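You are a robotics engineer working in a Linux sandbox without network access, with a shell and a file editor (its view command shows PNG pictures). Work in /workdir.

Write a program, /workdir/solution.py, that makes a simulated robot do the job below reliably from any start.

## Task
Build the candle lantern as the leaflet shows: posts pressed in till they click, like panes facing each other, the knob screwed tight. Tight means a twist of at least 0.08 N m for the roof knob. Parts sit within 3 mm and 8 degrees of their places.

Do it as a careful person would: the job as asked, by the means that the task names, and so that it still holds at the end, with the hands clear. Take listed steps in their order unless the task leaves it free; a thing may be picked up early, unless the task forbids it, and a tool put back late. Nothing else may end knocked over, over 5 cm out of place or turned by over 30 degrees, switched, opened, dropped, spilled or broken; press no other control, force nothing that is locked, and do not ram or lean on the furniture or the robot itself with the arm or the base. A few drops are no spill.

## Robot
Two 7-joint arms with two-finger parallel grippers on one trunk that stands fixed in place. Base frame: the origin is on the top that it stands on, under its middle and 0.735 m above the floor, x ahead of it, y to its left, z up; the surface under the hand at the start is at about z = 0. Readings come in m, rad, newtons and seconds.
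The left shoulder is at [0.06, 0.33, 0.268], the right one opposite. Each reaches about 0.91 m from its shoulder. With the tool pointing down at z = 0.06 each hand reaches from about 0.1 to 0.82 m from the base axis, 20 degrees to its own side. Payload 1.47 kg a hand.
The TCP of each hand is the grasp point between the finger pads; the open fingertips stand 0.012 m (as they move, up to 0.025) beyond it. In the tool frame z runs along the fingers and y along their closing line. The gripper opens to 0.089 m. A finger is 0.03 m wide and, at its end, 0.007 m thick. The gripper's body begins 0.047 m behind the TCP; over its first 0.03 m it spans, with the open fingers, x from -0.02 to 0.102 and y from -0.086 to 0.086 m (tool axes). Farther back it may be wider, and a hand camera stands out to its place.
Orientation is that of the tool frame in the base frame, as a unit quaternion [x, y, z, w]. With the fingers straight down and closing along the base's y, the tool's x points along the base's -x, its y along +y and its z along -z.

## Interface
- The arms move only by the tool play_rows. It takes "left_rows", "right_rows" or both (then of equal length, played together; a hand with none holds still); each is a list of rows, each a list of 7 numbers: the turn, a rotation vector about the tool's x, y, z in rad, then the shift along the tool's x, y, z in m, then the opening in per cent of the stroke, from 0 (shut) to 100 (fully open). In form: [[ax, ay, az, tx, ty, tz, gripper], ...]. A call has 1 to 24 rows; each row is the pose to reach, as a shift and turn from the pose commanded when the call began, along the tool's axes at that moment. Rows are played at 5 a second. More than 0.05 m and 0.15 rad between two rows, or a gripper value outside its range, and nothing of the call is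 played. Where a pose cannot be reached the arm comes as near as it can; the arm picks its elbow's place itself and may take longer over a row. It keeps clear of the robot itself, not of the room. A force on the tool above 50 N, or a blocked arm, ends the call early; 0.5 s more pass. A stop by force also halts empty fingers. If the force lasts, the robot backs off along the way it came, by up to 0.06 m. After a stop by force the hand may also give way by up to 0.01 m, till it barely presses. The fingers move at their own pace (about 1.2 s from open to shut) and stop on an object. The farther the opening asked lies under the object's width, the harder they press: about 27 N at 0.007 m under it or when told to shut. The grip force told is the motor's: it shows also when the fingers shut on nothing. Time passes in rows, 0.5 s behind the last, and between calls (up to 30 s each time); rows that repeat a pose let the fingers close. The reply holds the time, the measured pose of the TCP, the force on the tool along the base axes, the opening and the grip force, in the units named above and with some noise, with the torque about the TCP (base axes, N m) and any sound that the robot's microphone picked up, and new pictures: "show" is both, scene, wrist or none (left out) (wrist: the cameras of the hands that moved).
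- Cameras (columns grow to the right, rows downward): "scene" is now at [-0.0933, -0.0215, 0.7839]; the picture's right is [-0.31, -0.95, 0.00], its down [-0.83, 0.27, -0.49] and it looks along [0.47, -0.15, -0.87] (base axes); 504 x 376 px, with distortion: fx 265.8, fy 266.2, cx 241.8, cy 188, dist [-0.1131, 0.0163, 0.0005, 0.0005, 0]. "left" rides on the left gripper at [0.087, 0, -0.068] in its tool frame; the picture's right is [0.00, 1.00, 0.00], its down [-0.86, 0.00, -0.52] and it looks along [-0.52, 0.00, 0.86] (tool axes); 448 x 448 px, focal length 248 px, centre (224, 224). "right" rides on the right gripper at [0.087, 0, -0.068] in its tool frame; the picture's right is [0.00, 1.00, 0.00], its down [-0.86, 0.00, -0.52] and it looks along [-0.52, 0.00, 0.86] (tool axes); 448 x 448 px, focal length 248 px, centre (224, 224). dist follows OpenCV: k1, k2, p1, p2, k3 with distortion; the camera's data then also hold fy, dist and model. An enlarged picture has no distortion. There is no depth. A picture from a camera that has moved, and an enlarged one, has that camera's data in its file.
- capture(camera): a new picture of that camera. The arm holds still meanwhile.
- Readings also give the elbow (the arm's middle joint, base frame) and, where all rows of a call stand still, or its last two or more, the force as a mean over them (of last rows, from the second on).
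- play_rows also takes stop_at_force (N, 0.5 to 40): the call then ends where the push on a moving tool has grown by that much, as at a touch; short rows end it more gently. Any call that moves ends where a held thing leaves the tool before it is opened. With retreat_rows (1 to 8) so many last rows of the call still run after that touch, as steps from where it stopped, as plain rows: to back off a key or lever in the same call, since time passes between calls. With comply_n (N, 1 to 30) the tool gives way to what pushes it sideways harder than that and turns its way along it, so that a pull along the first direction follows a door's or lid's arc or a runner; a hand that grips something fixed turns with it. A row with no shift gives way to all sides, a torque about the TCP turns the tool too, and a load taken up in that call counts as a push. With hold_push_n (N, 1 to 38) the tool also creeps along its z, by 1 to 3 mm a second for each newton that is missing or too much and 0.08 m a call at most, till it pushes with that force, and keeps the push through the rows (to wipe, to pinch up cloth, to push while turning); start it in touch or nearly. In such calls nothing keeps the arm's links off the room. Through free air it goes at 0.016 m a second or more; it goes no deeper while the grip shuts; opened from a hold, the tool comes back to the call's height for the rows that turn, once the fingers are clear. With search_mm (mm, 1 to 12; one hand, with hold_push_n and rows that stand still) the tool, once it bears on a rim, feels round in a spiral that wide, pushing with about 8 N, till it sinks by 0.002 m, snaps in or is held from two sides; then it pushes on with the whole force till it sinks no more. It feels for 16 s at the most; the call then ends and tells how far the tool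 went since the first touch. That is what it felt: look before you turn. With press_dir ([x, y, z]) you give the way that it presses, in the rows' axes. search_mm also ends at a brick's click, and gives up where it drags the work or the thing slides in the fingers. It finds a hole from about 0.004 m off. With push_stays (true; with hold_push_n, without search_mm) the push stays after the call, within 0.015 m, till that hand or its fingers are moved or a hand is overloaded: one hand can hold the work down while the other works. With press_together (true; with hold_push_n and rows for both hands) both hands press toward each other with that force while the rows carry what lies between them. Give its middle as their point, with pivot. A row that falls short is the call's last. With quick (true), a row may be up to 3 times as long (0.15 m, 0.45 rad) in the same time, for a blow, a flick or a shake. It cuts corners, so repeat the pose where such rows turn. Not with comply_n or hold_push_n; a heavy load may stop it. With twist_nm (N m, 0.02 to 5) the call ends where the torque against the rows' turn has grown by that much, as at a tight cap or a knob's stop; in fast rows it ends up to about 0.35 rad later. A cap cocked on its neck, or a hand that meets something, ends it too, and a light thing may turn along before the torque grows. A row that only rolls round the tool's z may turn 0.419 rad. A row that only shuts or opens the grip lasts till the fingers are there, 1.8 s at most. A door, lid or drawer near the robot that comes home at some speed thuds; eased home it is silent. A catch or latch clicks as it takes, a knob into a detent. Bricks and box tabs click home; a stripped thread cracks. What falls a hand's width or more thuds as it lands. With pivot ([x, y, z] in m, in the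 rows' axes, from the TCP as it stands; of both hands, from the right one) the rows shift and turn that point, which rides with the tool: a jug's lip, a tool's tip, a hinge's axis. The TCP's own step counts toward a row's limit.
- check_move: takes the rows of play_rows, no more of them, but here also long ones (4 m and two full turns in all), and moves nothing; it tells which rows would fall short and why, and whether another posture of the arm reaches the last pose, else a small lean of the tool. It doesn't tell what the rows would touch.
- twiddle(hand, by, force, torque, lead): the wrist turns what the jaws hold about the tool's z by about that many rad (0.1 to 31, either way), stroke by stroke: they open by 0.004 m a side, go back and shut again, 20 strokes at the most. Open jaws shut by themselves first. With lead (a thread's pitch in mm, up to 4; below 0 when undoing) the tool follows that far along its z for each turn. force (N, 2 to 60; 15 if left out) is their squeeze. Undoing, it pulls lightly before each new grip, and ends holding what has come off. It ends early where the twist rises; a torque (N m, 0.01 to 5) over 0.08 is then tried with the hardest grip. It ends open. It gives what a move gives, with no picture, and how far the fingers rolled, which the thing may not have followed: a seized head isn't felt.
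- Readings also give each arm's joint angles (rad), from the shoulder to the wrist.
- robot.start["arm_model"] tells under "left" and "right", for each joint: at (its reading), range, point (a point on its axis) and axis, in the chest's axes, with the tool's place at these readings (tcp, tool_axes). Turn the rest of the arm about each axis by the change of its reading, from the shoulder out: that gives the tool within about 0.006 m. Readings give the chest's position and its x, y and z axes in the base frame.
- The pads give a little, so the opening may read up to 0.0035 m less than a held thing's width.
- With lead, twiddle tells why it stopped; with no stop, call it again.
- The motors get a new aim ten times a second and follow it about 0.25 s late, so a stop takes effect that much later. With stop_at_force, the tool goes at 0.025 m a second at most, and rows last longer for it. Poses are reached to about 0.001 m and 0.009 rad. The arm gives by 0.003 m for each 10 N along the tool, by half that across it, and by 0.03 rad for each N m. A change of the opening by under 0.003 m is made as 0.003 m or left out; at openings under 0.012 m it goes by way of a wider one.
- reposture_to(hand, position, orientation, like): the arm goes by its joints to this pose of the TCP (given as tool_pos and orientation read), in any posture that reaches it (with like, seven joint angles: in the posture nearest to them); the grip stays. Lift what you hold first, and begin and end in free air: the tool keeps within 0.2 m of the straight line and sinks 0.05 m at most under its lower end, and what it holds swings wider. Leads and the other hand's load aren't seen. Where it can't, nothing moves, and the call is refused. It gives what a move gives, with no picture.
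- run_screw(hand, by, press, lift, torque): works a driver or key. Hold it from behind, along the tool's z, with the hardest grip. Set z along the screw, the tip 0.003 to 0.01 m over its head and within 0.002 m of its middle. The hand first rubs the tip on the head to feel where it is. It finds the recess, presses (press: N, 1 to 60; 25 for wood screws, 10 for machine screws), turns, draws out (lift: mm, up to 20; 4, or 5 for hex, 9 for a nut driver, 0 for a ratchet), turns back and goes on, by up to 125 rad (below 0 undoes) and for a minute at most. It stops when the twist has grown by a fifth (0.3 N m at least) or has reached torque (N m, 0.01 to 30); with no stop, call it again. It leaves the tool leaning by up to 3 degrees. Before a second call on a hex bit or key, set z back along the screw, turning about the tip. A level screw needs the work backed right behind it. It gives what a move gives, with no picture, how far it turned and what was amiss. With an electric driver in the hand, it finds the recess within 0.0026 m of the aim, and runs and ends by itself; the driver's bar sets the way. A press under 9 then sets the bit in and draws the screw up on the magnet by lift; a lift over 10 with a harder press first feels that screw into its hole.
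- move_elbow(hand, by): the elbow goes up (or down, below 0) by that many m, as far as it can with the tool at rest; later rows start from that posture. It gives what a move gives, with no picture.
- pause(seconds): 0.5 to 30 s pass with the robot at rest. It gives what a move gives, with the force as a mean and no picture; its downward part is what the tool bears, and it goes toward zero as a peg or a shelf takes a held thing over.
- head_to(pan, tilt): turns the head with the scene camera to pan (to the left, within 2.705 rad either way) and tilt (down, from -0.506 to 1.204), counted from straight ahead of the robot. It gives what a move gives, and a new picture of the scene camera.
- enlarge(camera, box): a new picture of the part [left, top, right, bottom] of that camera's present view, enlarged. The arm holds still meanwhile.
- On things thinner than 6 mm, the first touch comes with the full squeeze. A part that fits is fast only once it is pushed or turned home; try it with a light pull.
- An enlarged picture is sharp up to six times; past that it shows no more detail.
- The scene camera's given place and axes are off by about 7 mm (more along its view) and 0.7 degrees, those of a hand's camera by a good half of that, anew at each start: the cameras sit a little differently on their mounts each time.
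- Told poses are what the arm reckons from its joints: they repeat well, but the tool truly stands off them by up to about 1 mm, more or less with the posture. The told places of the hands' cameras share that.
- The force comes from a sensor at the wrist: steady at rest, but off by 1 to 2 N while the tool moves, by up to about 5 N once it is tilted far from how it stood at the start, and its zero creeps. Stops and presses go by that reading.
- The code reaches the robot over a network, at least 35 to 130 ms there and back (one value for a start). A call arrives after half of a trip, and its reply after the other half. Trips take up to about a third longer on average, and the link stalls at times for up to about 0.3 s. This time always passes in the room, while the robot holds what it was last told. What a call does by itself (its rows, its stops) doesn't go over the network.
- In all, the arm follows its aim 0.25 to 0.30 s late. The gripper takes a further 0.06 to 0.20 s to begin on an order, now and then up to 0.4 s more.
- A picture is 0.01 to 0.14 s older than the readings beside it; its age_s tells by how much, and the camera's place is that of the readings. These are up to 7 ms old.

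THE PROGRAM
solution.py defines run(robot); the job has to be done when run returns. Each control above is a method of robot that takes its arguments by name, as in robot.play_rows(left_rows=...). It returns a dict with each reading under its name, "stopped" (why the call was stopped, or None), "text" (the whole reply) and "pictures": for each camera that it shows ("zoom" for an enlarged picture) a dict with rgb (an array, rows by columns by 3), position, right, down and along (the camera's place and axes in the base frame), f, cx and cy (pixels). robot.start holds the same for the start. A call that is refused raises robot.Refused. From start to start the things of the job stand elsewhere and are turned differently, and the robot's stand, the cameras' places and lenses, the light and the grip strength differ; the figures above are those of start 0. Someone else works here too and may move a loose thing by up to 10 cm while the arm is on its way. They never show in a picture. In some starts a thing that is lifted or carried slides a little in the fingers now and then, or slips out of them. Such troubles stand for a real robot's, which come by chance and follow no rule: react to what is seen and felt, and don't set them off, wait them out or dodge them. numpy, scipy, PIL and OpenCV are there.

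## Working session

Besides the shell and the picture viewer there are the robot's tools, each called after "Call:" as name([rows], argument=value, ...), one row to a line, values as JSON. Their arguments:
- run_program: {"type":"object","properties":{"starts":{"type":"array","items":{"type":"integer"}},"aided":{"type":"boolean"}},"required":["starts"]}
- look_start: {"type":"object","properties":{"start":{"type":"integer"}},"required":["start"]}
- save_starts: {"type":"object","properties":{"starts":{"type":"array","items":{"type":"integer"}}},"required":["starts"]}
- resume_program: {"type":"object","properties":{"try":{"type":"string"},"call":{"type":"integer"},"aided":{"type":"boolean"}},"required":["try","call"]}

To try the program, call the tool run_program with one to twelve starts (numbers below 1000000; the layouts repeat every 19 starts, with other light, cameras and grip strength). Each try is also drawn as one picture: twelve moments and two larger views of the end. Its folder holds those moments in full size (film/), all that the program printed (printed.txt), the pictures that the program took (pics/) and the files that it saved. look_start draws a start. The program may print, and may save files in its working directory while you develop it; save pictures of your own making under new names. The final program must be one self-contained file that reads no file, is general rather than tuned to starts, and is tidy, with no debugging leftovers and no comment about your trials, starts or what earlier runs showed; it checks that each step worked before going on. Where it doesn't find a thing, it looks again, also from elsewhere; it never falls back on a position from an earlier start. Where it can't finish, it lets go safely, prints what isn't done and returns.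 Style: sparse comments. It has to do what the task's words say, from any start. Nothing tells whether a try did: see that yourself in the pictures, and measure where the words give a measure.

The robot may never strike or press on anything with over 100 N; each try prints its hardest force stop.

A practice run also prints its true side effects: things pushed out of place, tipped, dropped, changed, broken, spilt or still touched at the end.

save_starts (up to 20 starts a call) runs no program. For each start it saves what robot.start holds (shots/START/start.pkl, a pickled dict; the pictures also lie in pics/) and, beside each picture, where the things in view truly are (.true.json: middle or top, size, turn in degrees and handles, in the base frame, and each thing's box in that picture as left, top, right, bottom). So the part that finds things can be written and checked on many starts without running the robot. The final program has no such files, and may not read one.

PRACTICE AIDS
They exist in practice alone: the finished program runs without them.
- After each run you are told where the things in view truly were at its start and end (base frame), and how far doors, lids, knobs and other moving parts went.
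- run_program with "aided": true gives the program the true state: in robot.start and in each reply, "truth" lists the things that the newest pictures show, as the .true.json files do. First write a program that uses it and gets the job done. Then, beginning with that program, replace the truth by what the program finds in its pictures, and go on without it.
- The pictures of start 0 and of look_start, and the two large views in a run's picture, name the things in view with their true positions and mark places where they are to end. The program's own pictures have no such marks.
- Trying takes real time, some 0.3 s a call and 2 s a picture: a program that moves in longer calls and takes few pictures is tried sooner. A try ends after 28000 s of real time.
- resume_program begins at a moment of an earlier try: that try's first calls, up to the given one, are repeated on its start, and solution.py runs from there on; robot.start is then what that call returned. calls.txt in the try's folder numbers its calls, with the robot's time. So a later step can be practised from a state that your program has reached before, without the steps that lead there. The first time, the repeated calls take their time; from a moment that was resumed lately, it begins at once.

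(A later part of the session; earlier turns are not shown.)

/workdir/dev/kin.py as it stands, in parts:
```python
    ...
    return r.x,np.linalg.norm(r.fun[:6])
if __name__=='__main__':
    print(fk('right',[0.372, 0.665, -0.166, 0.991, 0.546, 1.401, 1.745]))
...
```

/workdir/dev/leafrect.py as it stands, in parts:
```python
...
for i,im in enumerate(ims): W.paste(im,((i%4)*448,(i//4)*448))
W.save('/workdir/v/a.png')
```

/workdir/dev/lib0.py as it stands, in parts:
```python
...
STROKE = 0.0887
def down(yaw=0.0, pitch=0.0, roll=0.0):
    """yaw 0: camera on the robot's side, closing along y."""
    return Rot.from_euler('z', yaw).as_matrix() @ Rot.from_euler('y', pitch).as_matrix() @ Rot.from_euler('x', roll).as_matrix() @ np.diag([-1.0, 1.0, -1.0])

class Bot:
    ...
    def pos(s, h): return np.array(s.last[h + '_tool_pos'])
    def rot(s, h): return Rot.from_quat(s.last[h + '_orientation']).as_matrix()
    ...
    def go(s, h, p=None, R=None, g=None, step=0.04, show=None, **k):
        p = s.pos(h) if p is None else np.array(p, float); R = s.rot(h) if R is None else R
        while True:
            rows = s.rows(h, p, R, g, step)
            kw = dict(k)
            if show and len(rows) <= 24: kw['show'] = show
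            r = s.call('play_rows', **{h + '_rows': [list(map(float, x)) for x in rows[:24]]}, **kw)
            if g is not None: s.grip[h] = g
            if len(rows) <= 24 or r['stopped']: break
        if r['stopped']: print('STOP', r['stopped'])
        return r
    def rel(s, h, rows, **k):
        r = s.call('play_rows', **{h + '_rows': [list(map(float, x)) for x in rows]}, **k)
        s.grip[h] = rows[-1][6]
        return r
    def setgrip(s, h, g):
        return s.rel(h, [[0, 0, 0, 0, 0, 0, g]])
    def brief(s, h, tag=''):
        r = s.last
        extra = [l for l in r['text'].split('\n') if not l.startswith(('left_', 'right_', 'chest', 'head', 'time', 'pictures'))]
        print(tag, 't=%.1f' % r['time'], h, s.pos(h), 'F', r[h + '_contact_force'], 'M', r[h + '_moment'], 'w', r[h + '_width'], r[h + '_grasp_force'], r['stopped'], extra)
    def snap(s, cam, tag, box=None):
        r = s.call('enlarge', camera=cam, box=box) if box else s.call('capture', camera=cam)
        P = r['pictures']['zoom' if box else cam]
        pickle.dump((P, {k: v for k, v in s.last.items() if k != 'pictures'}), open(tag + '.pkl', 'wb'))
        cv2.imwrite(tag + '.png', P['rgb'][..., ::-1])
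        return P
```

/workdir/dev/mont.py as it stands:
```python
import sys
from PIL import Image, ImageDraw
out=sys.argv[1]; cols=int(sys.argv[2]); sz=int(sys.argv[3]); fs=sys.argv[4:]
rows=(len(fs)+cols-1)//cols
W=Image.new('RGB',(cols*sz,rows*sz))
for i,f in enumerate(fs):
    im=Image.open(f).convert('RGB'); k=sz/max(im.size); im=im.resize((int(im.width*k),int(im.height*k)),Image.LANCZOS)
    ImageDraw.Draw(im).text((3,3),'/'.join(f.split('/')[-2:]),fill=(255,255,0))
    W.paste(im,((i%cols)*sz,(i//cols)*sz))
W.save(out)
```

```bash
cd /workdir/runs/004_start1; python3 -c "
import pickle,numpy as np
np.set_printoptions(precision=5,suppress=True)
for t in ['p','p_top','p_bot','q','q_top','q_knob','r','r_top','r_all']:
    P,r=pickle.load(open(t+'.pkl','rb')); print(t,{k:(v.shape if k=='rgb' else v) for k,v in P.items()}, r['right_tool_pos'], r['right_orientation'])
"; cd ../003_start1;  python3 -c "
import pickle,numpy as np
np.set_printoptions(precision=5,suppress=True)
for t in ['leaf','leafz','leafz1','leafz2']:
    P,r=pickle.load(open(t+'.pkl','rb')); print(t,{k:(v.shape if k=='rgb' else v) for k,v in P.items()})
"
```

```text
p {'position': array([ 0.3399, -0.1185,  0.2695]), 'right': array([-1.    , -0.0011,  0.0019]), 'down': array([0.0001, 0.8538, 0.5207]), 'along': array([-0.0022,  0.5207, -0.8538]), 'f': 248.2, 'cx': 224.0, 'cy': 224.0, 'age_s': 0.075, 'rgb': (448, 448, 3)} [0.3392, -0.0317, 0.201] [0.708, -0.706, 0.0, -0.001]
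p_top {'position': array([ 0.3399, -0.1184,  0.2697]), 'right': array([-1.    , -0.0014,  0.0024]), 'down': array([-0.    ,  0.8537,  0.5208]), 'along': array([-0.0028,  0.5208, -0.8537]), 'f': 1463.0, 'cx': 235.8, 'cy': -253.5, 'age_s': 0.089, 'rgb': (448, 448, 3)} [0.3392, -0.0317, 0.201] [0.708, -0.706, 0.0, -0.001]
p_bot {'position': array([ 0.3402, -0.1182,  0.27  ]), 'right': array([-1.    , -0.0015,  0.0025]), 'down': array([-0.    ,  0.8535,  0.5212]), 'along': array([-0.0029,  0.5212, -0.8535]), 'f': 1463.0, 'cx': 229.9, 'cy': 106.1, 'age_s': 0.089, 'rgb': (448, 448, 3)} [0.3392, -0.0317, 0.201] [0.708, -0.706, 0.0, -0.001]
q {'position': array([0.3418, 0.0351, 0.238 ]), 'right': array([-1.    ,  0.0004,  0.0068]), 'down': array([0.0039, 0.8569, 0.5156]), 'along': array([-0.0055,  0.5156, -0.8568]), 'f': 248.2, 'cx': 224.0, 'cy': 224.0, 'age_s': 0.065, 'rgb': (448, 448, 3)} [0.3413, 0.1212, 0.1692] [-0.706, 0.708, 0.001, -0.005]
q_top {'position': array([0.3417, 0.0352, 0.2382]), 'right': array([-1.    ,  0.    ,  0.0059]), 'down': array([0.0031, 0.8559, 0.5171]), 'along': array([-0.005 ,  0.5171, -0.8559]), 'f': 1235.4, 'cx': 219.0, 'cy': 701.9, 'age_s': 0.088, 'rgb': (448, 448, 3)} [0.3413, 0.1212, 0.1692] [-0.706, 0.708, 0.001, -0.005]
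q_knob {'position': array([0.3417, 0.035 , 0.2383]), 'right': array([-1.    , -0.0002,  0.0055]), 'down': array([0.0026, 0.8556, 0.5176]), 'along': array([-0.0048,  0.5176, -0.8556]), 'f': 1463.0, 'cx': 330.1, 'cy': 135.6, 'age_s': 0.069, 'rgb': (448, 448, 3)} [0.3413, 0.1212, 0.1692] [-0.706, 0.708, 0.001, -0.005]
r {'position': array([ 0.2401, -0.1665,  0.1888]), 'right': array([-1.   , -0.   , -0.003]), 'down': array([-0.0015,  0.8553,  0.5182]), 'along': array([ 0.0026,  0.5182, -0.8553]), 'f': 248.2, 'cx': 224.0, 'cy': 224.0, 'age_s': 0.066, 'rgb': (448, 448, 3)} [0.2397, -0.08, 0.1199] [0.707, -0.707, 0.002, 0.0]
r_top {'position': array([ 0.2402, -0.1666,  0.1888]), 'right': array([-1.    , -0.    , -0.0026]), 'down': array([-0.0014,  0.8552,  0.5184]), 'along': array([ 0.0022,  0.5184, -0.8552]), 'f': 1235.4, 'cx': -74.7, 'cy': 199.1, 'age_s': 0.089, 'rgb': (448, 448, 3)} [0.2397, -0.08, 0.1199] [0.707, -0.707, 0.002, 0.0]
r_all {'position': array([ 0.2402, -0.1667,  0.1888]), 'right': array([-1.    ,  0.0001, -0.0024]), 'down': array([-0.0012,  0.8551,  0.5185]), 'along': array([ 0.0021,  0.5185, -0.8551]), 'f': 505.4, 'cx': 112.0, 'cy': 244.4, 'age_s': 0.089, 'rgb': (448, 448, 3)} [0.2397, -0.08, 0.1199] [0.707, -0.707, 0.002, 0.0]
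leaf {'position': array([ 0.5773, -0.1101,  0.3031]), 'right': array([-0.8305,  0.5494,  0.0915]), 'down': array([0.4284, 0.525 , 0.7355]), 'along': array([ 0.356 ,  0.65  , -0.6714]), 'f': 248.2, 'cx': 224.0, 'cy': 224.0, 'age_s': 0.074, 'rgb': (448, 448, 3)}
leafz {'position': array([ 0.5773, -0.1101,  0.3031]), 'right': array([-0.8305,  0.5495,  0.0916]), 'down': array([0.4284, 0.525 , 0.7355]), 'along': array([ 0.356 ,  0.65  , -0.6714]), 'f': 248.2, 'cx': 224.0, 'cy': 224.0, 'age_s': 0.064, 'rgb': (448, 448, 3)}
leafz1 {'position': array([ 0.5774, -0.1101,  0.3031]), 'right': array([-0.8305,  0.5495,  0.0917]), 'down': array([0.4285, 0.5249, 0.7355]), 'along': array([ 0.356 ,  0.6501, -0.6713]), 'f': 496.4, 'cx': 448.0, 'cy': 248.0, 'age_s': 0.088, 'rgb': (448, 448, 3)}
leafz2 {'position': array([ 0.5774, -0.1101,  0.3031]), 'right': array([-0.8305,  0.5495,  0.0918]), 'down': array([0.4285, 0.5248, 0.7356]), 'along': array([ 0.356 ,  0.6501, -0.6713]), 'f': 496.4, 'cx': 0.0, 'cy': 248.0, 'age_s': 0.088, 'rgb': (448, 448, 3)}
```

```bash
cd /workdir/dev && cat > rect.py <<'EOF'
import pickle,numpy as np,cv2
def load(f): return pickle.load(open(f,'rb'))
def proj(P,X):
    d=np.asarray(X)-P['position']; z=d@P['along']
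    return np.stack([d@P['right']/z*P['f']+P['cx']-.5,d@P['down']/z*P['f']+P['cy']-.5],-1)
def rect(P,c,half,res,a=(1,0,0),b=(0,1,0),grid=0.005):
    n=int(2*half/res); g=(np.arange(n)-n/2+.5)*res
    X=np.array(c)+g[None,:,None]*np.array(a)-g[:,None,None]*np.array(b)
    uv=proj(P,X).astype(np.float32)
    im=cv2.remap(P['rgb'],uv[...,0],uv[...,1],cv2.INTER_CUBIC)
    im=(255*(im/255.)**0.7).astype(np.uint8)
    o=im.copy()
    for k in range(-int(half/grid),int(half/grid)+1):
        u=int(n/2+k*grid/res)
        cv2.line(o,(u,0),(u,n),(255,255,255),1); cv2.line(o,(0,u),(n,u),(255,255,255),1)
        cv2.putText(im,'%d'%round(k*grid*1000),(u-8,12),0,0.35,(0,255,255),1); cv2.putText(im,'%d'%round(-k*grid*1000),(0,u+4),0,0.35,(0,255,255),1)
    return cv2.addWeighted(im,.8,o,.2,0)[...,::-1]
if __name__=='__main__':
    a=rect(load('/workdir/runs/003_start1/basez.pkl')[0],[0.46,-0.03,0.029],0.07,0.00016)
    b=rect(load('/workdir/runs/004_start1/q_top.pkl')[0],[0.34,0.055,0.123],0.0175,0.00004,grid=0.002)
    n=min(a.shape[0],b.shape[0])
    cv2.imwrite('/workdir/v/a.png',np.hstack([a[:n,:n],b[:n,:n]]))
EOF
python3 rect.py
```

```text
(no output)
```

View /workdir/v/a.png

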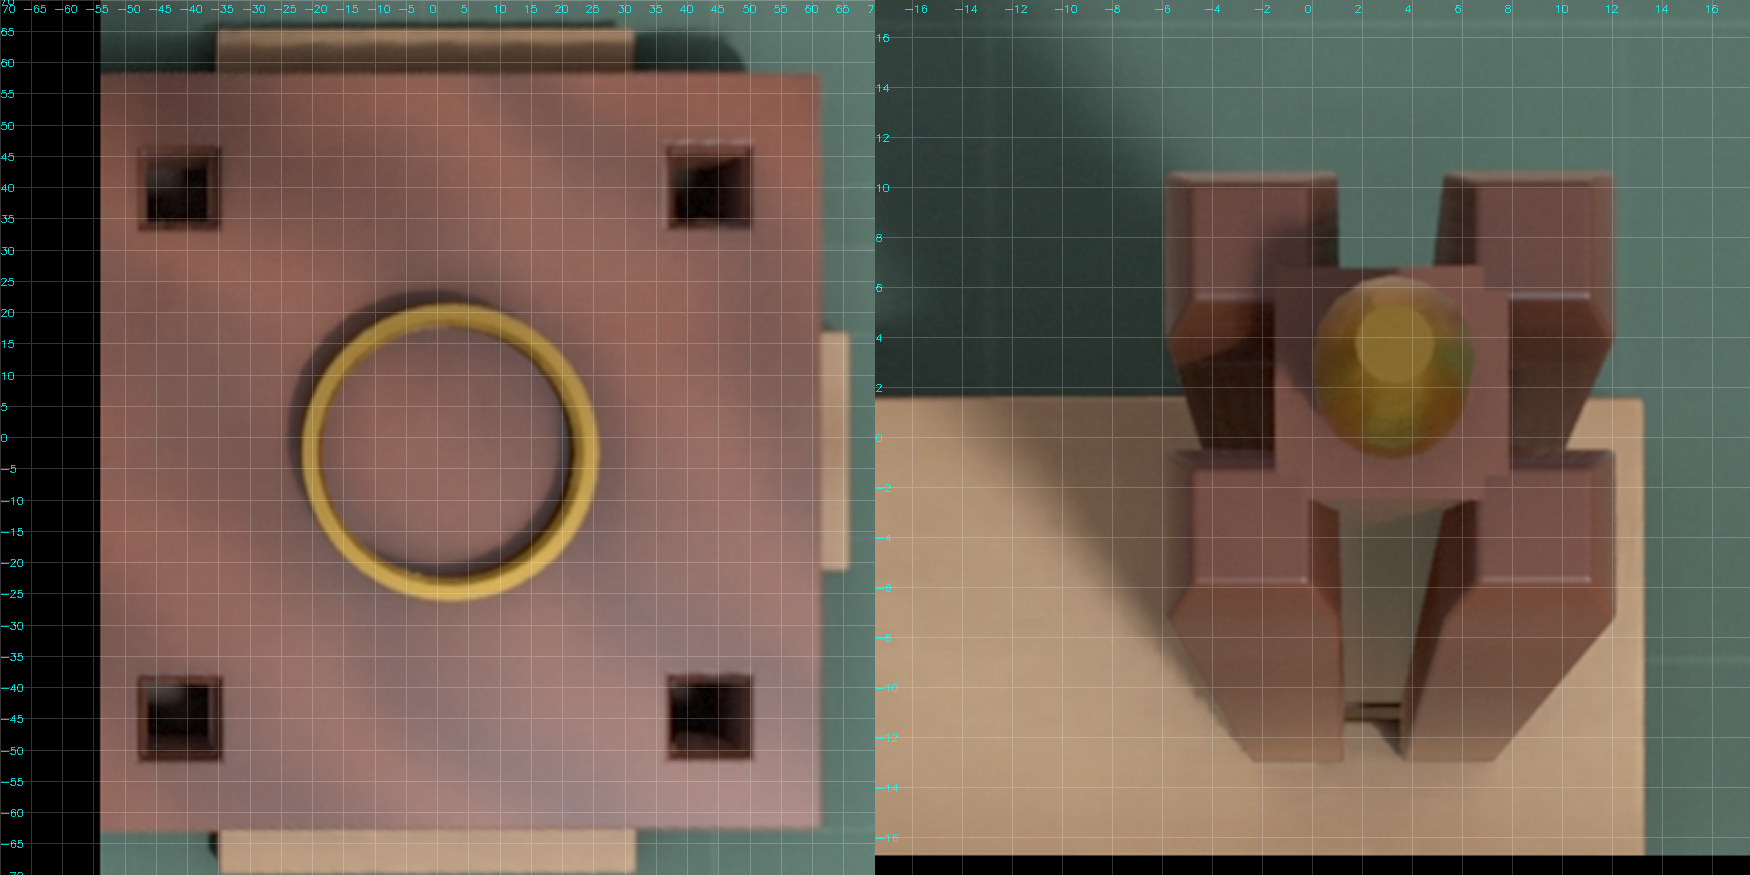

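```bash
cd /workdir/dev && cat >> lib0.py <<'EOF'
    def still(s, h, n=2, **k):
        return s.rel(h, [[0, 0, 0, 0, 0, 0, s.grip[h]]] * n, **k)
    def fine(s, h, p, R, g=None, **k):
        s.go(h, p, R, g, **k); s.still(h, 1)
        return s.go(h, p, R, g)
def px(P, X):
    d = np.array(X) - P['position']
    return np.array([d @ P['right'], d @ P['down']]) / (d @ P['along']) * P['f'] + [P['cx'], P['cy']]
def zoom(b, h, tag, X, half):
    p, R = b.pos(h), b.rot(h)
    P = dict(position=p + R @ [0.087, 0, -0.068], right=R @ [0, 1, 0], down=R @ [-0.856, 0, -0.517], along=R @ [-0.517, 0, 0.856], f=248.2, cx=224, cy=224)
    u = np.clip(px(P, X), half, 448 - half)
    return b.snap(h, tag, [int(u[0] - half), int(u[1] - half), int(u[0] - half) + 2 * half, int(u[1] - half) + 2 * half])
def pct(w): return float(np.clip(w / STROKE * 100, 0, 100))
def quat(R): return [float(x) for x in Rot.from_matrix(R).as_quat()]
def view_from(X, yaw, dist, pitch=0.0):
    R = down(yaw, pitch)
    return np.array(X) - R @ (np.array([0.087, 0, -0.068]) + dist * np.array([-0.517, 0, 0.856])), R
EOF
cat > e3.py <<'EOF'
def run(robot):
    b = Bot(robot); h = 'right'
    B = np.array([0.46, -0.03, 0.029])
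    b.go('left', [0.25, 0.38, 0.3])
    k = 0
    for yaw, dist, pitch in ((0, 0.25, 0), (-1.57, 0.25, 0), (-3.14, 0.25, 0), (-4.7, 0.25, 0), (-3.14, 0.3, 0.5), (-1.57, 0.3, 0.5), (0, 0.27, 0.5), (0, 0.3, -0.3)):
        p, R = view_from(B, yaw, dist, pitch)
        if abs(yaw + 3.14) < .01 and pitch > 0: b.go(h, R=down(-3.9))
        b.go(h, p, R); b.still(h); b.brief(h, 'cal')
        zoom(b, h, 'cal%d' % k, B, 90); k += 1
    # candle
    C = np.array([0.207, 0.115, 0.009]); R = down(-np.pi/2)
    b.go(h, [0.4, 0, 0.25], down(-1.0))
    b.go(h, C + [0, 0, 0.2], R, pct(0.06)); b.fine(h, C + [0, 0, 0.1], R); zoom(b, h, 'candle0', C, 50)
    b.fine(h, C + [0, 0, 0.031], R); b.brief(h, 'at candle')
    b.snap('scene', 's_candle', [160, 170, 280, 290])
    b.setgrip(h, pct(0.034)); b.still(h); b.brief(h, 'grip')
    b.go(h, C + [0, 0, 0.2], R); b.still(h); b.brief(h, 'lift'); b.snap(h, 'candle1'); zoom(b, h, 'candle2', b.pos(h) - [0, 0, 0.025], 75)
    b.go(h, B + [0, 0, 0.18], R); b.fine(h, B + [0, 0, 0.045], R); zoom(b, h, 'candle3', b.pos(h) - [0, 0, 0.03], 90)
    b.go(h, B + [0, 0, 0.02], R, step=0.003, stop_at_force=5); b.brief(h, 'candle down')
    b.setgrip(h, pct(0.055)); b.brief(h, 'open'); b.go(h, B + [0, 0, 0.1], R); b.still(h); zoom(b, h, 'candle4', B, 90)
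    R = down(0)
    b.go(h, B + [0, 0, 0.2], R)
    for i, (sx, sy) in enumerate(((1, 1), (1, -1), (-1, 1), (-1, -1))):
        Q = np.array([0.34 - 0.06 * i, 0.055, 0.123])
        b.go(h, Q + [0, 0, 0.11], R, pct(0.045)); b.fine(h, Q + [0, 0, 0.05], R); zoom(b, h, 'post%d_0' % i, Q - [0, 0, 0.05], 100)
        b.fine(h, Q + [0, 0, -0.005], R)
        b.setgrip(h, 0); b.still(h); b.brief(h, 'grip post')
        b.go(h, Q + [0, 0, 0.02], R, step=0.01); b.brief(h, 'lift'); b.go(h, Q + [0, 0, 0.135], R); b.still(h)
        S = B + [0.042 * sx, 0.042 * sy, 0]
        if i == 0:
            b.snap(h, 'held'); zoom(b, h, 'held_tip', b.pos(h) - [0, 0, 0.1], 38)
            b.go('left', [0.36, 0.28, 0.2], down(-np.pi/2, -0.5)); b.still('left')
            b.snap('left', 'lheld'); zoom(b, 'left', 'lheld_tip', b.pos(h) - [0, 0, 0.095], 38); zoom(b, 'left', 'lheld_top', b.pos(h), 60)
            b.go('left', [0.25, 0.38, 0.3], down(0))
        b.go(h, [S[0], S[1], 0.258], R); b.fine(h, S + [0, 0, 0.115], R); b.still(h); b.brief(h, 'above')
        zoom(b, h, 'post%d_1' % i, S, 38); b.snap(h, 'post%d_2' % i)
        b.go(h, S + [0, 0, 0.085], R, step=0.002, stop_at_force=5); b.brief(h, 'touch')
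        if i == 0:
            for j in range(10):
                b.rel(h, [[0, 0, 0, 0, 0, 0.0015, 0]] * 3); b.brief(h, 'push')
                if b.last[h + '_contact_force'][2] > 36: break
        else:
            b.still(h, 10, hold_push_n=30); b.brief(h, 'press')
            b.still(h, 10, hold_push_n=38); b.brief(h, 'press')
        b.rel(h, [[0, 0, 0, 0, 0, -0.008, 0]] * 2); b.brief(h, 'relief')
        b.setgrip(h, pct(0.045)); b.go(h, S + [0, 0, 0.16], R); b.still(h); zoom(b, h, 'post%d_3' % i, S + [0, 0, 0.05], 100)
        b.go(h, S + [0, 0, 0.2], R)
    b.snap('scene', 'end', [200, 120, 320, 240])
EOF
cat lib0.py e3.py > ../solution.py
```

```text
(no output)
```

Call:
run_program(starts=[1])

```text
start 1: the program ran to its end; ended at 211 s after 186 calls; force stops 0; side effects: none; picture: runs/005_start1/film.png
truly, at the start (base frame, m): red candle middle [0.207, 0.115, 0.018], turned -81.0 degrees; orange lantern pane middle [0.62, -0.092, 0.059], turned 0.0 degrees; orange lantern pane middle [0.735, 0.038, 0.059], turned 0.0 degrees; white lantern pane middle [0.735, -0.092, 0.059], turned 0.0 degrees; white lantern pane middle [0.62, 0.038, 0.059], turned 0.0 degrees; lantern roof middle [0.2, -0.08, 0.035], turned 0.0 degrees; lantern post middle [0.16, 0.055, 0.071], turned 0.0 degrees; lantern post middle [0.22, 0.055, 0.071], turned 0.0 degrees; lantern post middle [0.28, 0.055, 0.071], turned 0.0 degrees; lantern post middle [0.34, 0.055, 0.071], turned 0.0 degrees; roof knob middle [0.359, 0.186, 0.016], turned -4.0 degrees; lantern base middle [0.46, -0.03, 0.022], turned 0.0 degrees; green work board middle [0.46, -0.02, 0.014], turned 0.0 degrees; lantern leaflet middle [0.751, 0.265, 0.133], turned 1.0 degrees
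truly, at the end (base frame, m): red candle middle [0.461, -0.03, 0.038], turned -81.0 degrees; orange lantern pane middle [0.62, -0.092, 0.059], turned 0.0 degrees; orange lantern pane middle [0.735, 0.038, 0.059], turned 0.0 degrees; white lantern pane middle [0.735, -0.092, 0.059], turned 0.0 degrees; white lantern pane middle [0.62, 0.038, 0.059], turned 0.0 degrees; lantern roof middle [0.2, -0.08, 0.035], turned 0.0 degrees; lantern post middle [0.419, -0.071, 0.077], turned 0.0 degrees; lantern post middle [0.419, 0.013, 0.077], turned 0.0 degrees; lantern post middle [0.503, -0.071, 0.077], turned 0.0 degrees; lantern post middle [0.503, 0.013, 0.077], turned 0.0 degrees; roof knob middle [0.359, 0.186, 0.016], turned -4.0 degrees; lantern base middle [0.461, -0.029, 0.022], turned 0.0 degrees; green work board middle [0.46, -0.02, 0.014], turned 0.0 degrees
right joints allow a turn about the tool's z of: [6.109, -0.524]", "stopped in row 12 (right hand): the force on the tool changed by as much as was asked; the commanded pose now lies on the row's line, as far along as the tool got"]
press t=167.9 right [0.4211 0.0129 0.0897] F [-1.0, -4.7, 14.9] M [-0.11, 0.08, -0.01] w 0.018 28.0 None ["right joints allow a turn about the tool's z of: [6.109, -0.524]", 'heard: snap']
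press t=170.5 right [0.4214 0.013  0.0893] F [-9.0, -11.4, 38.1] M [-0.37, 0.24, 0.0] w 0.018 28.2 None ["right joints allow a turn about the tool's z of: [6.109, -0.524]"]
relief t=171.5 right [0.4214 0.013  0.0893] F [-1.9, -5.5, 21.0] M [-0.2, 0.13, 0.0] w 0.018 28.0 None ["right joints allow a turn about the tool's z of: [6.109, -0.524]"]
grip post t=186.8 right [0.1599 0.0546 0.1182] F [-0.2, -0.4, -0.3] M [0.03, -0.04, 0.0] w 0.018 27.6 None ["right joints allow a turn about the tool's z of: [4.887, -1.222]"]
lift t=187.9 right [0.16   0.0542 0.1432] F [-0.1, -0.3, -0.6] M [0.04, -0.02, 0.01] w 0.018 28.3 None ["right joints allow a turn about the tool's z of: [4.887, -1.222]"]
above t=196.2 right [ 0.4175 -0.0714  0.1438] F [-0.1, -0.1, -0.8] M [0.0, -0.01, 0.0] w 0.018 27.5 None ["right joints allow a turn about the tool's z of: [5.585, -0.524]"]
STOP stopped in row 12 (right hand): the force on the tool changed by as much as was asked; the commanded pose now lies on the row's line, as far along as the tool got
touch t=199.3 right [ 0.4183 -0.0716  0.1252] F [0.2, 0.6, -0.1] M [0.12, -0.03, 0.01] w 0.018 28.1 stopped in row 12 (right hand): the force on the tool changed by as much as was asked; the commanded pose now lies on the row's line, as far along as the tool got ["right joints allow a turn about the tool's z of: [5.585, -0.524]", "stopped in row 12 (right hand): the force on the tool changed by as much as was asked; the commanded pose now lies on the row's line, as far along as the tool got"]
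press t=201.9 right [ 0.4211 -0.0711  0.0899] F [-0.9, -2.6, 15.1] M [-0.04, 0.09, 0.06] w 0.018 27.4 None ["right joints allow a turn about the tool's z of: [6.283, -0.349]", 'heard: snap']
press t=204.5 right [ 0.4215 -0.071   0.0894] F [-12.1, -9.8, 39.6] M [-0.21, 0.17, 0.05] w 0.018 28.0 None ["right joints allow a turn about the tool's z of: [6.283, -0.349]"]
relief t=205.5 right [ 0.4214 -0.071   0.0895] F [-3.9, -4.1, 20.5] M [-0.07, 0.05, 0.02] w 0.018 28.0 None ["right joints allow a turn about the tool's z of: [6.283, -0.349]"]
```

```bash
cd /workdir/runs/005_start1; sed -e 's/"right joints allow[^"]*"//; s/stopped in row \([0-9]*\)[^\["]*/STOP\1 /g' printed.txt | grep -v '^STOP' | head -44 | cut -c1-170; python3 ../../dev/mont.py ../../v/b.png 4 448 s_candle.png candle1.png candle3.png candle4.png held.png held_tip.png lheld.png lheld_tip.png lheld_top.png post0_1.png post3_3.png end.png
```

```text
cal t=4.2 right [ 0.4174 -0.0303  0.1752] F [0.1, -0.1, -0.2] M [0.02, 0.02, 0.01] w 0.0887 0.1 None []
cal t=8.4 right [0.4603 0.0126 0.1744] F [0.0, -0.4, 0.0] M [0.06, -0.01, 0.0] w 0.0887 0.1 None []
cal t=12.8 right [ 0.5023 -0.0306  0.1752] F [-0.1, -0.4, -0.1] M [0.06, -0.01, 0.01] w 0.0887 0.0 None []
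cal t=17.1 right [ 0.4599 -0.0716  0.1755] F [0.0, -0.3, -0.3] M [0.04, 0.01, 0.01] w 0.0887 0.1 None []
cal t=22.3 right [ 0.4289 -0.0301  0.2282] F [-0.3, -0.3, -0.2] M [0.03, -0.03, 0.0] w 0.0887 0.0 None []
cal t=26.6 right [ 0.4603 -0.0608  0.2275] F [-0.6, -0.4, -0.5] M [0.07, -0.06, -0.02] w 0.0887 0.1 None []
cal t=30.9 right [ 0.4917 -0.0303  0.1967] F [0.0, -0.2, -0.5] M [0.03, 0.03, 0.01] w 0.0887 0.1 None []
cal t=34.0 right [ 0.3399 -0.031   0.1893] F [-0.2, -0.3, -0.1] M [0.04, -0.02, 0.02] w 0.0887 0.1 None []
at candle t=43.7 right [0.2073 0.1156 0.041 ] F [-0.5, -0.2, 4.3] M [-0.24, -0.06, 0.0] w 0.06 0.0 None []
grip t=46.5 right [0.2074 0.1162 0.0412] F [-0.6, -0.8, 5.4] M [-0.21, -0.08, -0.04] w 0.0376 18.0 None []
lift t=49.1 right [0.2065 0.1129 0.206 ] F [0.4, -0.2, -0.4] M [0.01, 0.06, 0.0] w 0.0376 18.4 None []
candle down t=56.4 right [ 0.4595 -0.0299  0.0608] F [0.4, -0.5, 0.4] M [0.08, 0.06, 0.0] w 0.0376 18.6 STOP7 [, "STOP7 "]
open t=57.8 right [ 0.4595 -0.0299  0.0608] F [0.5, -0.5, -0.5] M [0.07, 0.07, 0.0] w 0.0547 0.0 None []
grip post t=72.3 right [0.3402 0.0554 0.1182] F [0.2, -0.3, -0.3] M [0.02, 0.02, 0.01] w 0.018 27.6 None []
lift t=73.5 right [0.3397 0.0549 0.1435] F [0.2, -0.3, -0.8] M [0.05, 0.03, 0.01] w 0.018 28.1 None []
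above t=87.3 right [0.5018 0.0116 0.144 ] F [0.2, -0.4, -0.8] M [0.06, 0.02, 0.01] w 0.018 27.4 None []
touch t=90.5 right [0.5022 0.0118 0.1255] F [-0.1, -1.1, 0.4] M [0.03, -0.01, 0.01] w 0.018 28.0 STOP12 [, "STOP12 "]
push t=91.7 right [0.5022 0.0118 0.1255] F [-0.2, -1.2, 2.3] M [0.02, 0.06, 0.01] w 0.018 28.7 None []
push t=92.9 right [0.5025 0.0119 0.1254] F [-1.5, -1.9, 5.5] M [-0.05, 0.13, 0.02] w 0.018 27.5 None []
push t=94.0 right [0.5027 0.012  0.1253] F [-2.2, -2.2, 7.2] M [-0.12, 0.18, 0.01] w 0.018 28.2 None []
push t=95.2 right [0.5041 0.0123 0.125 ] F [-1.6, -2.7, 9.9] M [-0.14, 0.14, 0.02] w 0.018 27.5 None []
push t=96.4 right [0.5026 0.012  0.1238] F [-4.9, -3.6, 11.5] M [-0.21, 0.12, 0.01] w 0.018 27.6 None [, 'heard: snap']
push t=97.6 right [0.5027 0.012  0.1238] F [-5.4, -4.2, 13.0] M [-0.16, 0.16, 0.0] w 0.018 27.9 None []
push t=98.8 right [0.5031 0.0121 0.1234] F [-6.8, -5.0, 15.8] M [-0.2, 0.14, 0.01] w 0.018 27.7 None []
push t=100.0 right [0.5034 0.0122 0.1227] F [-5.5, -4.8, 16.2] M [-0.22, 0.12, 0.0] w 0.018 27.4 None []
push t=101.2 right [0.5042 0.0121 0.1198] F [-2.3, -3.3, 12.5] M [-0.2, 0.12, 0.0] w 0.018 28.4 None []
push t=102.4 right [0.5043 0.0121 0.1198] F [-3.3, -3.8, 14.4] M [-0.25, 0.15, 0.02] w 0.018 27.9 None []
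relief t=103.4 right [0.504  0.012  0.1198] F [3.3, 0.4, 0.3] M [-0.06, -0.08, -0.01] w 0.018 27.6 None []
grip post t=117.4 right [0.2795 0.0551 0.118 ] F [0.0, -0.6, -0.4] M [0.08, 0.0, 0.0] w 0.018 27.2 None []
lift t=118.5 right [0.2803 0.0548 0.1433] F [0.2, -0.3, -0.3] M [0.05, 0.03, 0.0] w 0.018 27.3 None []
above t=126.8 right [ 0.5022 -0.0722  0.1435] F [0.2, 0.1, -0.7] M [-0.02, 0.05, 0.0] w 0.018 28.3 None []
touch t=129.8 right [ 0.5025 -0.0717  0.1251] F [0.2, -0.2, -0.2] M [-0.02, 0.03, 0.01] w 0.018 28.0 STOP11 [, "STOP11 "]
press t=132.4 right [ 0.5063 -0.0717  0.0926] F [-1.1, -3.2, 17.1] M [-0.19, 0.12, 0.01] w 0.018 27.8 None [, 'heard: snap']
press t=135.0 right [ 0.5068 -0.0714  0.0895] F [-11.3, -7.7, 37.6] M [-0.34, 0.3, 0.01] w 0.018 28.8 None []
relief t=136.2 right [ 0.5068 -0.0713  0.0895] F [-1.1, -3.4, 20.0] M [-0.22, 0.19, 0.02] w 0.018 27.8 None []
grip post t=151.7 right [0.2206 0.0556 0.1182] F [0.1, -0.3, -0.3] M [0.02, 0.02, 0.01] w 0.018 27.7 None []
lift t=152.9 right [0.2201 0.0541 0.1423] F [0.3, -0.3, -0.8] M [0.04, 0.05, 0.01] w 0.018 28.0 None []
above t=162.2 right [0.4183 0.0128 0.144 ] F [-0.2, 0.1, -1.0] M [-0.02, -0.04, 0.01] w 0.018 28.1 None []
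touch t=165.4 right [0.4184 0.0122 0.1256] F [0.5, 0.0, 0.1] M [0.0, 0.01, 0.01] w 0.018 27.5 STOP12 [, "STOP12 "]
press t=167.9 right [0.4211 0.0129 0.0897] F [-1.0, -4.7, 14.9] M [-0.11, 0.08, -0.01] w 0.018 28.0 None [, 'heard: snap']
press t=170.5 right [0.4214 0.013  0.0893] F [-9.0, -11.4, 38.1] M [-0.37, 0.24, 0.0] w 0.018 28.2 None []
relief t=171.5 right [0.4214 0.013  0.0893] F [-1.9, -5.5, 21.0] M [-0.2, 0.13, 0.0] w 0.018 28.0 None []
grip post t=186.8 right [0.1599 0.0546 0.1182] F [-0.2, -0.4, -0.3] M [0.03, -0.04, 0.0] w 0.018 27.6 None []
lift t=187.9 right [0.16   0.0542 0.1432] F [-0.1, -0.3, -0.6] M [0.04, -0.02, 0.01] w 0.018 28.3 None []
```

View /workdir/v/b.png

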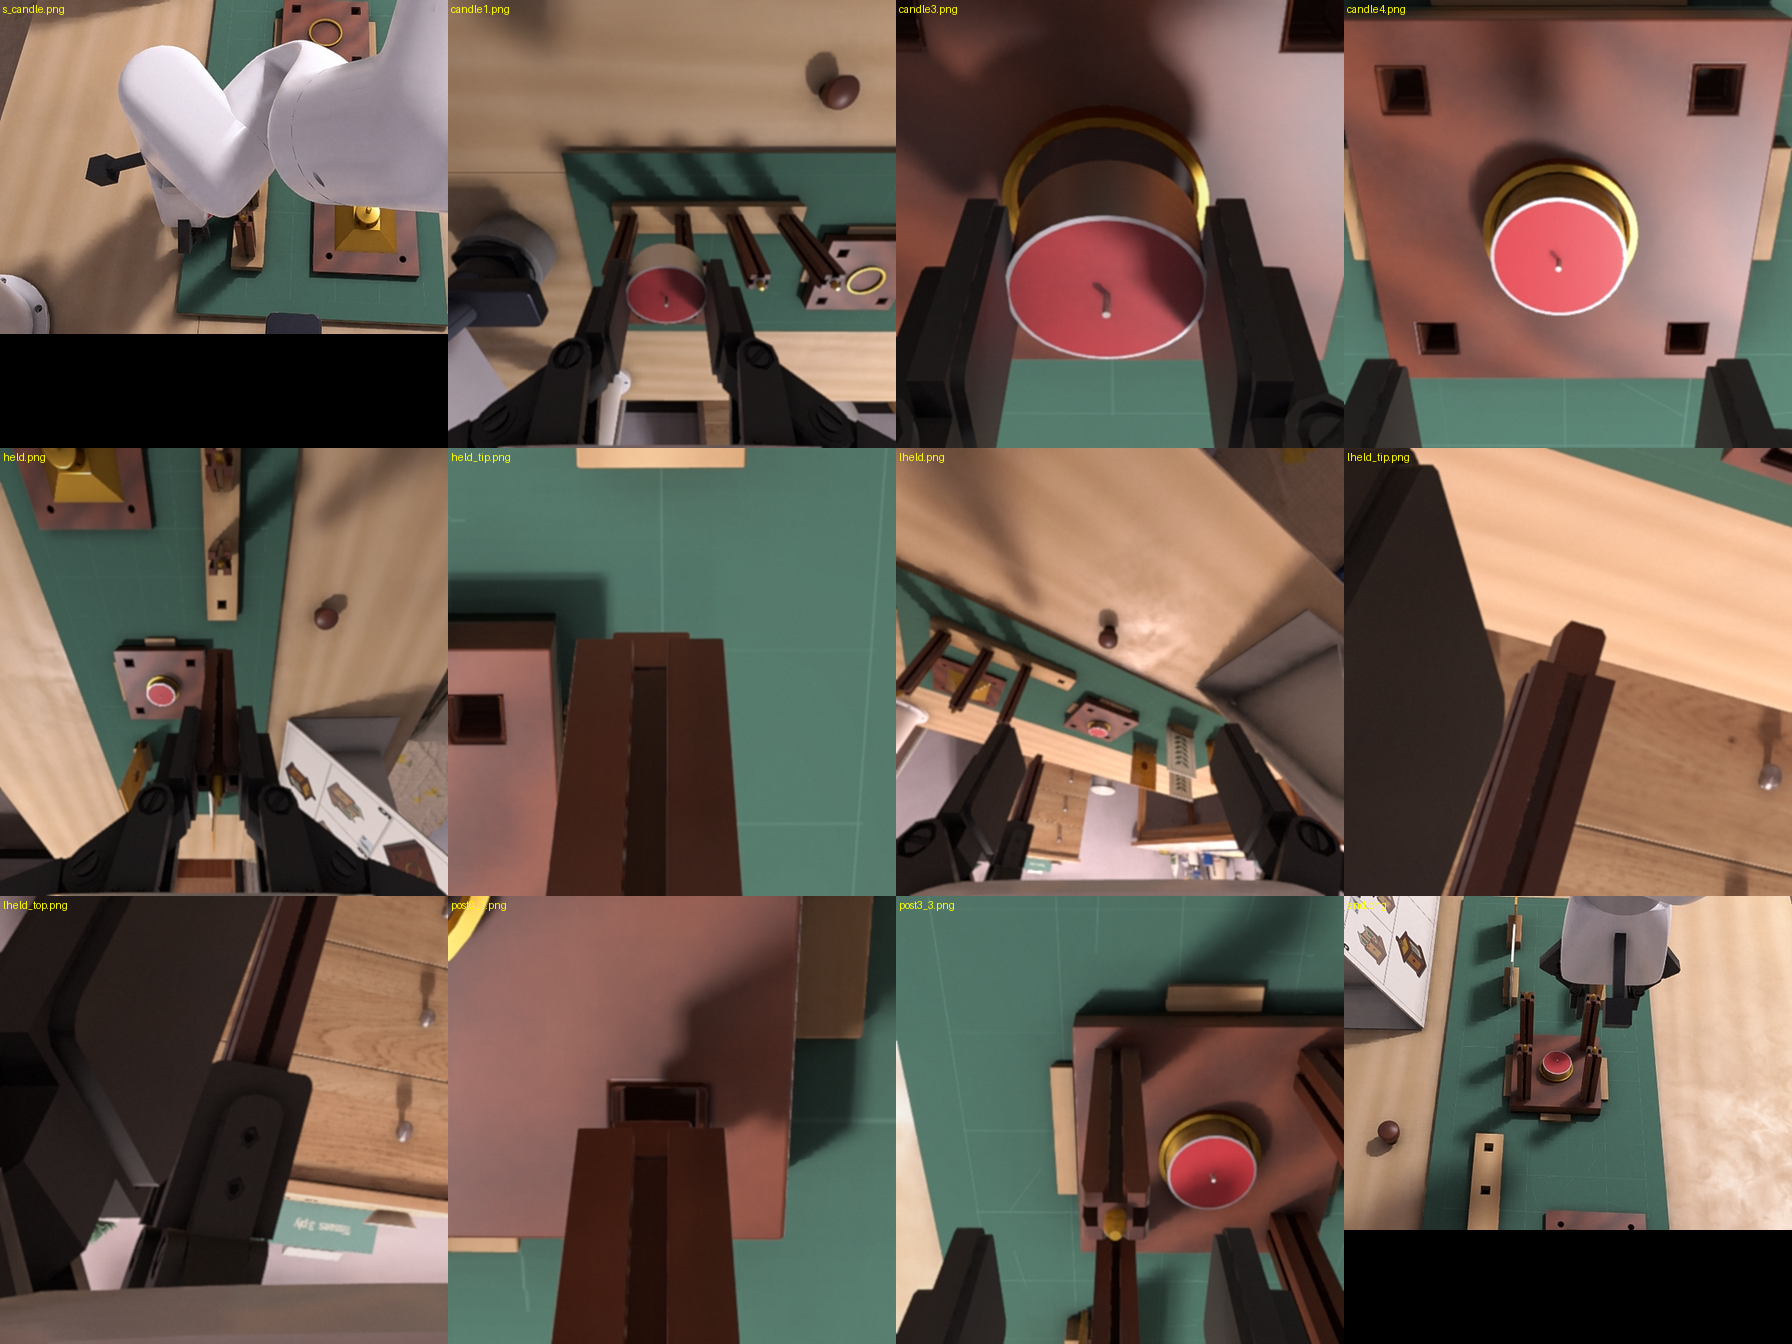

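```bash
cd /workdir/dev && python3 - <<'EOF'
s=open('lib0.py').read()
s=s.replace("""if not l.startswith(('left_', 'right_', 'chest', 'head', 'time', 'pictures'))]""","""if not l.startswith(('left_', 'right_', 'chest', 'head', 'time', 'pictures')) and 'joints allow' not in l]
        extra = [l[:22] if 'changed by as much' in l else l for l in extra]""").replace("r['stopped'], extra)","extra)").replace("if r['stopped']: print('STOP', r['stopped'])","if r['stopped'] and 'changed by as much' not in r['stopped']: print('STOP', r['stopped'])\n        if 'out of reach' in r['text']: s.brief(h, 'REACH')")
open('lib0.py','w').write(s)
EOF
cat > e4.py <<'EOF'
def run(robot):
    b = Bot(robot); h = 'right'
    B = np.array([0.461, -0.029, 0.029])
    # gripper shape
    b.go(h, [0.35, -0.12, 0.3], down(0), 100); b.still(h)
    b.go('left', [0.35, 0.17, 0.42], down(-np.pi/2, -1.0)); b.still('left'); b.snap('left', 'g0')
    b.go(h, [0.35, -0.12, 0.3], down(-np.pi/2), 100); b.still(h); b.snap('left', 'g1')
    b.setgrip(h, 20); b.snap('left', 'g2')
    b.go('left', [0.3, 0.3, 0.33], down(0))
    jobs = (((0.62, -0.092), 0, -0.042, 0, 0), ((0.735, 0.038), 0, 0.042, 0, -0.5), ((0.62, 0.038), 0.042, 0, -np.pi/2, 0), ((0.735, -0.092), -0.042, 0, -np.pi/2, -0.3))
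    for i, ((x, y), dx, dy, yaw, pitch) in enumerate(jobs):
        Q = np.array([x, y, 0.108]); R = down(0, pitch)
        if i == 0:
            b.go(h, [0.6, -0.12, 0.25], down(-1)); b.go(h, [0.62, -0.06, 0.2], down(-np.pi/2)); b.still(h); zoom(b, h, 'pane_face', Q - [0, 0, 0.05], 80)
        b.go(h, [x - 0.06, y, 0.25], R, pct(0.03))
        b.fine(h, Q + [0, 0, 0.04], R); b.snap(h, 'pane%d_0' % i)
        b.fine(h, Q + [0, 0, -0.002], R); b.setgrip(h, 0); b.still(h); b.brief(h, 'grip pane')
        b.go(h, Q + [0, 0, 0.03], R, step=0.01); b.brief(h, 'lift')
        b.go(h, [x - 0.03, y, 0.255], R); b.still(h); b.snap(h, 'pane%d_1' % i)
        if i == 0:
            b.go('left', [0.52, 0.14, 0.27], down(-np.pi/2 + 0.3, -0.7)); b.still('left')
            zoom(b, 'left', 'lpane', b.pos(h) - [0, 0, 0.05], 70); zoom(b, 'left', 'lpane2', b.pos(h) - [0.035, 0, 0.09], 38)
            b.go('left', [0.3, 0.3, 0.33], down(0))
        R = down(yaw, pitch); S = B + [dx, dy, 0.097]
        b.go(h, S + [0, 0, 0.125], R); b.fine(h, S + [0, 0, 0.112], R); b.still(h); b.brief(h, 'above'); b.snap(h, 'pane%d_2' % i)
        zoom(b, h, 'pane%d_3' % i, S + down(yaw) @ [0.04, 0, -0.005], 38)
        r = b.go(h, S + [0, 0, 0.08], R, step=0.002, stop_at_force=4); b.brief(h, 'enter')
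        if r['stopped']:
            b.still(h, 10, hold_push_n=8, search_mm=4, press_dir=[float(v) for v in R.T @ [0, 0, -1]]); b.brief(h, 'search')
        b.go(h, S + [0, 0, -0.005], R, step=0.005, stop_at_force=8); b.brief(h, 'down')
        b.setgrip(h, pct(0.025)); b.go(h, S + [0, 0, 0.06], R); b.still(h); b.snap(h, 'pane%d_4' % i)
        b.go(h, S + [0, 0, 0.12], R)
    # roof
    Q = np.array([0.2, -0.08, 0.009]); R = down(-np.pi/2)
    b.go(h, Q + [0, 0, 0.22], R, pct(0.05)); b.fine(h, Q + [0, 0, 0.1], R); zoom(b, h, 'roof0', Q, 130)
    b.fine(h, Q + [0, 0, 0.053], R); b.brief(h, 'at roof'); b.setgrip(h, 0); b.still(h); b.brief(h, 'grip roof')
    b.go(h, Q + [0, 0, 0.2], R); b.still(h); b.snap(h, 'roof1')
    b.go('left', [0.3, 0.14, 0.25], down(-np.pi/2 - 0.3, -0.9)); b.still('left'); zoom(b, 'left', 'lroof', b.pos(h) - [0, 0, 0.04], 60)
    b.go('left', [0.3, 0.3, 0.33], down(0))
    S = B + [0, 0, 0.153]
    b.go(h, S + [0, 0, 0.03], R); b.fine(h, S + [0, 0, 0.012], R); b.still(h); b.snap(h, 'roof2'); zoom(b, h, 'roof3', B + [0.042, 0.042, 0.11], 38)
    b.go(h, S + [0, 0, -0.005], R, step=0.002, stop_at_force=8); b.brief(h, 'roof down')
    b.setgrip(h, pct(0.05)); b.go(h, S + [0, 0, 0.07], R); b.still(h); b.snap(h, 'roof4'); zoom(b, h, 'roof5', B + [0, 0, 0.11], 110)
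    # knob
    Q = np.array([0.359, 0.186, 0.0])
    b.go(h, Q + [0, 0, 0.25], R); b.fine(h, Q + [0, 0, 0.1], R); zoom(b, h, 'knob0', Q + [0, 0, 0.015], 40)
    b.fine(h, Q + [0, 0, 0.036], R); b.setgrip(h, 0); b.still(h); b.brief(h, 'grip knob')
    b.go(h, Q + [0, 0, 0.24], R); b.still(h); b.snap(h, 'knob1'); zoom(b, h, 'knob2', b.pos(h) - [0, 0, 0.02], 60)
    b.go(h, [0.35, 0.05, 0.3], R)
    b.go('left', [0.4, 0.25, 0.27], down(-np.pi/2 - 0.4, -1.3)); b.still('left'); zoom(b, 'left', 'lknob', b.pos(h) - [0, 0, 0.03], 38)
    b.go('left', [0.3, 0.3, 0.33], down(0))
    S = B + [0, 0, 0.152 + 0.036]
    b.go(h, S + [0, 0, 0.03], R); b.fine(h, S + [0, 0, 0.005], R); b.still(h); zoom(b, h, 'knob3', b.pos(h) - [0, 0, 0.035], 60)
    b.go(h, S + [0, 0, -0.012], R, step=0.002, stop_at_force=4); b.brief(h, 'knob down')
    b.still(h, 5, hold_push_n=4); b.brief(h, 'knob press')
EOF
cat lib0.py e4.py > ../solution.py
```

```text
(no output)
```

Call:
resume_program(try="runs/005_start1", call=186)

```text
start 1: the program ran to its end; ended at 436 s after 189 calls; force stops 0; side effects: lantern knob is still touched; picture: runs/006_start1/film.png
truly, at the start (base frame, m): red candle middle [0.207, 0.115, 0.018], turned -81.0 degrees; orange lantern pane middle [0.62, -0.092, 0.059], turned 0.0 degrees; orange lantern pane middle [0.735, 0.038, 0.059], turned 0.0 degrees; white lantern pane middle [0.735, -0.092, 0.059], turned 0.0 degrees; white lantern pane middle [0.62, 0.038, 0.059], turned 0.0 degrees; lantern roof middle [0.2, -0.08, 0.035], turned 0.0 degrees; lantern post middle [0.16, 0.055, 0.071], turned 0.0 degrees; lantern post middle [0.22, 0.055, 0.071], turned 0.0 degrees; lantern post middle [0.28, 0.055, 0.071], turned 0.0 degrees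; lantern post middle [0.34, 0.055, 0.071], turned 0.0 degrees; roof knob middle [0.359, 0.186, 0.016], turned -4.0 degrees; lantern base middle [0.46, -0.03, 0.022], turned 0.0 degrees; green work board middle [0.46, -0.02, 0.014], turned 0.0 degrees; lantern leaflet middle [0.751, 0.265, 0.133], turned 1.0 degrees
truly, at the end (base frame, m): red candle middle [0.461, -0.03, 0.038], turned -81.0 degrees; orange lantern pane middle [0.462, -0.071, 0.079], turned 0.0 degrees; orange lantern pane middle [0.462, 0.013, 0.079], turned 0.0 degrees; white lantern pane middle [0.42, -0.029, 0.079], turned -90.0 degrees; white lantern pane middle [0.503, -0.03, 0.079], turned -90.0 degrees; lantern roof middle [0.461, -0.029, 0.155], turned 0.0 degrees; lantern post middle [0.419, -0.071, 0.077], turned 0.0 degrees; lantern post middle [0.419, 0.013, 0.077], turned 0.0 degrees; lantern post middle [0.503, -0.071, 0.077], turned 0.0 degrees; lantern post middle [0.503, 0.013, 0.077], turned 0.0 degrees; roof knob middle [0.461, -0.029, 0.193], turned -5.0 degrees; lantern base middle [0.461, -0.029, 0.022], turned 0.0 degrees; green work board middle [0.46, -0.02, 0.014], turned 0.0 degrees; lantern leaflet middle [0.751, 0.265, 0.133], turned 1.0 degrees
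nter t=297.9 right [0.4609 0.0125 0.2064] F [-1.1, 0.0, -0.8] M [0.01, 0.05, 0.01] w 0.0027 24.8 []
down t=302.3 right [0.461  0.0132 0.1257] F [-0.8, -0.5, -0.4] M [0.01, 0.06, 0.01] w 0.0027 25.1 ['stopped in row 18 (rig']
grip pane t=317.5 right [0.6197 0.0388 0.1061] F [-0.5, 2.6, -0.8] M [0.11, 0.03, 0.06] w 0.0027 24.8 []
lift t=318.9 right [0.6202 0.0376 0.1389] F [0.0, -0.3, -0.9] M [0.03, 0.0, 0.0] w 0.0027 24.8 []
above t=327.9 right [ 0.5028 -0.0287  0.2378] F [0.2, -0.2, -1.0] M [0.02, 0.04, 0.01] w 0.0027 24.5 []
enter t=331.8 right [ 0.5032 -0.0286  0.2061] F [0.2, -0.1, -1.1] M [-0.01, 0.03, 0.01] w 0.0027 24.6 []
down t=336.3 right [ 0.5036 -0.0288  0.1259] F [-0.3, -0.4, 0.3] M [0.1, 0.03, 0.01] w 0.0027 25.0 ['stopped in row 18 (rig']
grip pane t=352.2 right [ 0.7346 -0.0908  0.1057] F [0.1, 0.7, -0.8] M [0.09, 0.0, 0.0] w 0.0027 24.8 []
lift t=353.6 right [ 0.7359 -0.0926  0.1386] F [0.0, -0.5, -0.8] M [0.05, -0.01, 0.01] w 0.0027 24.7 []
above t=362.9 right [ 0.4186 -0.029   0.2378] F [0.6, -0.3, -1.0] M [-0.01, 0.08, -0.04] w 0.0027 25.1 []
enter t=366.8 right [ 0.4194 -0.0288  0.2058] F [0.3, -0.2, -0.8] M [0.0, 0.05, -0.03] w 0.0027 24.6 []
down t=371.1 right [ 0.4198 -0.0289  0.1257] F [-0.3, -0.3, 0.0] M [-0.03, 0.11, -0.07] w 0.0027 24.3 ['stopped in row 17 (rig']
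at roof t=382.9 right [ 0.2006 -0.0797  0.0616] F [0.0, -0.3, -0.6] M [0.04, 0.01, 0.01] w 0.05 0.0 []
grip roof t=385.3 right [ 0.2007 -0.0796  0.0616] F [0.4, -1.0, 0.2] M [-0.05, -0.15, -0.09] w 0.0275 28.0 []
REACH t=390.8 left [0.3001 0.1885 0.2755] F [1.3, 0.0, 0.5] M [0.06, 0.18, -0.12] w 0.0887 0.0 ['left hand out of reach, approached as far as the arm can: row 12 (row 12: joint 2, 7 at its end (1 is at the shoulder); short by 0.01 m and 0.122 rad)']
roof down t=402.9 right [ 0.4617 -0.0287  0.1817] F [-0.1, -0.2, -0.9] M [0.06, 0.01, 0.0] w 0.0275 28.0 ['stopped in row 9 (righ']
grip knob t=416.2 right [0.3583 0.1867 0.0361] F [0.2, -0.4, -0.4] M [0.0, 0.04, 0.0] w 0.0275 28.5 []
REACH t=423.5 left [0.354  0.2726 0.2983] F [1.5, -0.1, 0.6] M [0.1, 0.2, -0.15] w 0.0887 0.0 ['left hand out of reach, approached as far as the arm can: row 11 (row 11: joint 2, 7 at its end (1 is at the shoulder); short by 0.009 m and 0.157 rad)']
knob down t=434.2 right [ 0.461  -0.0288  0.2134] F [-0.1, -0.3, 0.1] M [-0.02, 0.04, 0.0] w 0.0275 27.8 ['stopped in row 7 (righ']
knob press t=435.8 right [ 0.4611 -0.0287  0.2134] F [-1.3, -1.4, 3.4] M [-0.03, 0.08, 0.0] w 0.0275 27.9 []
```

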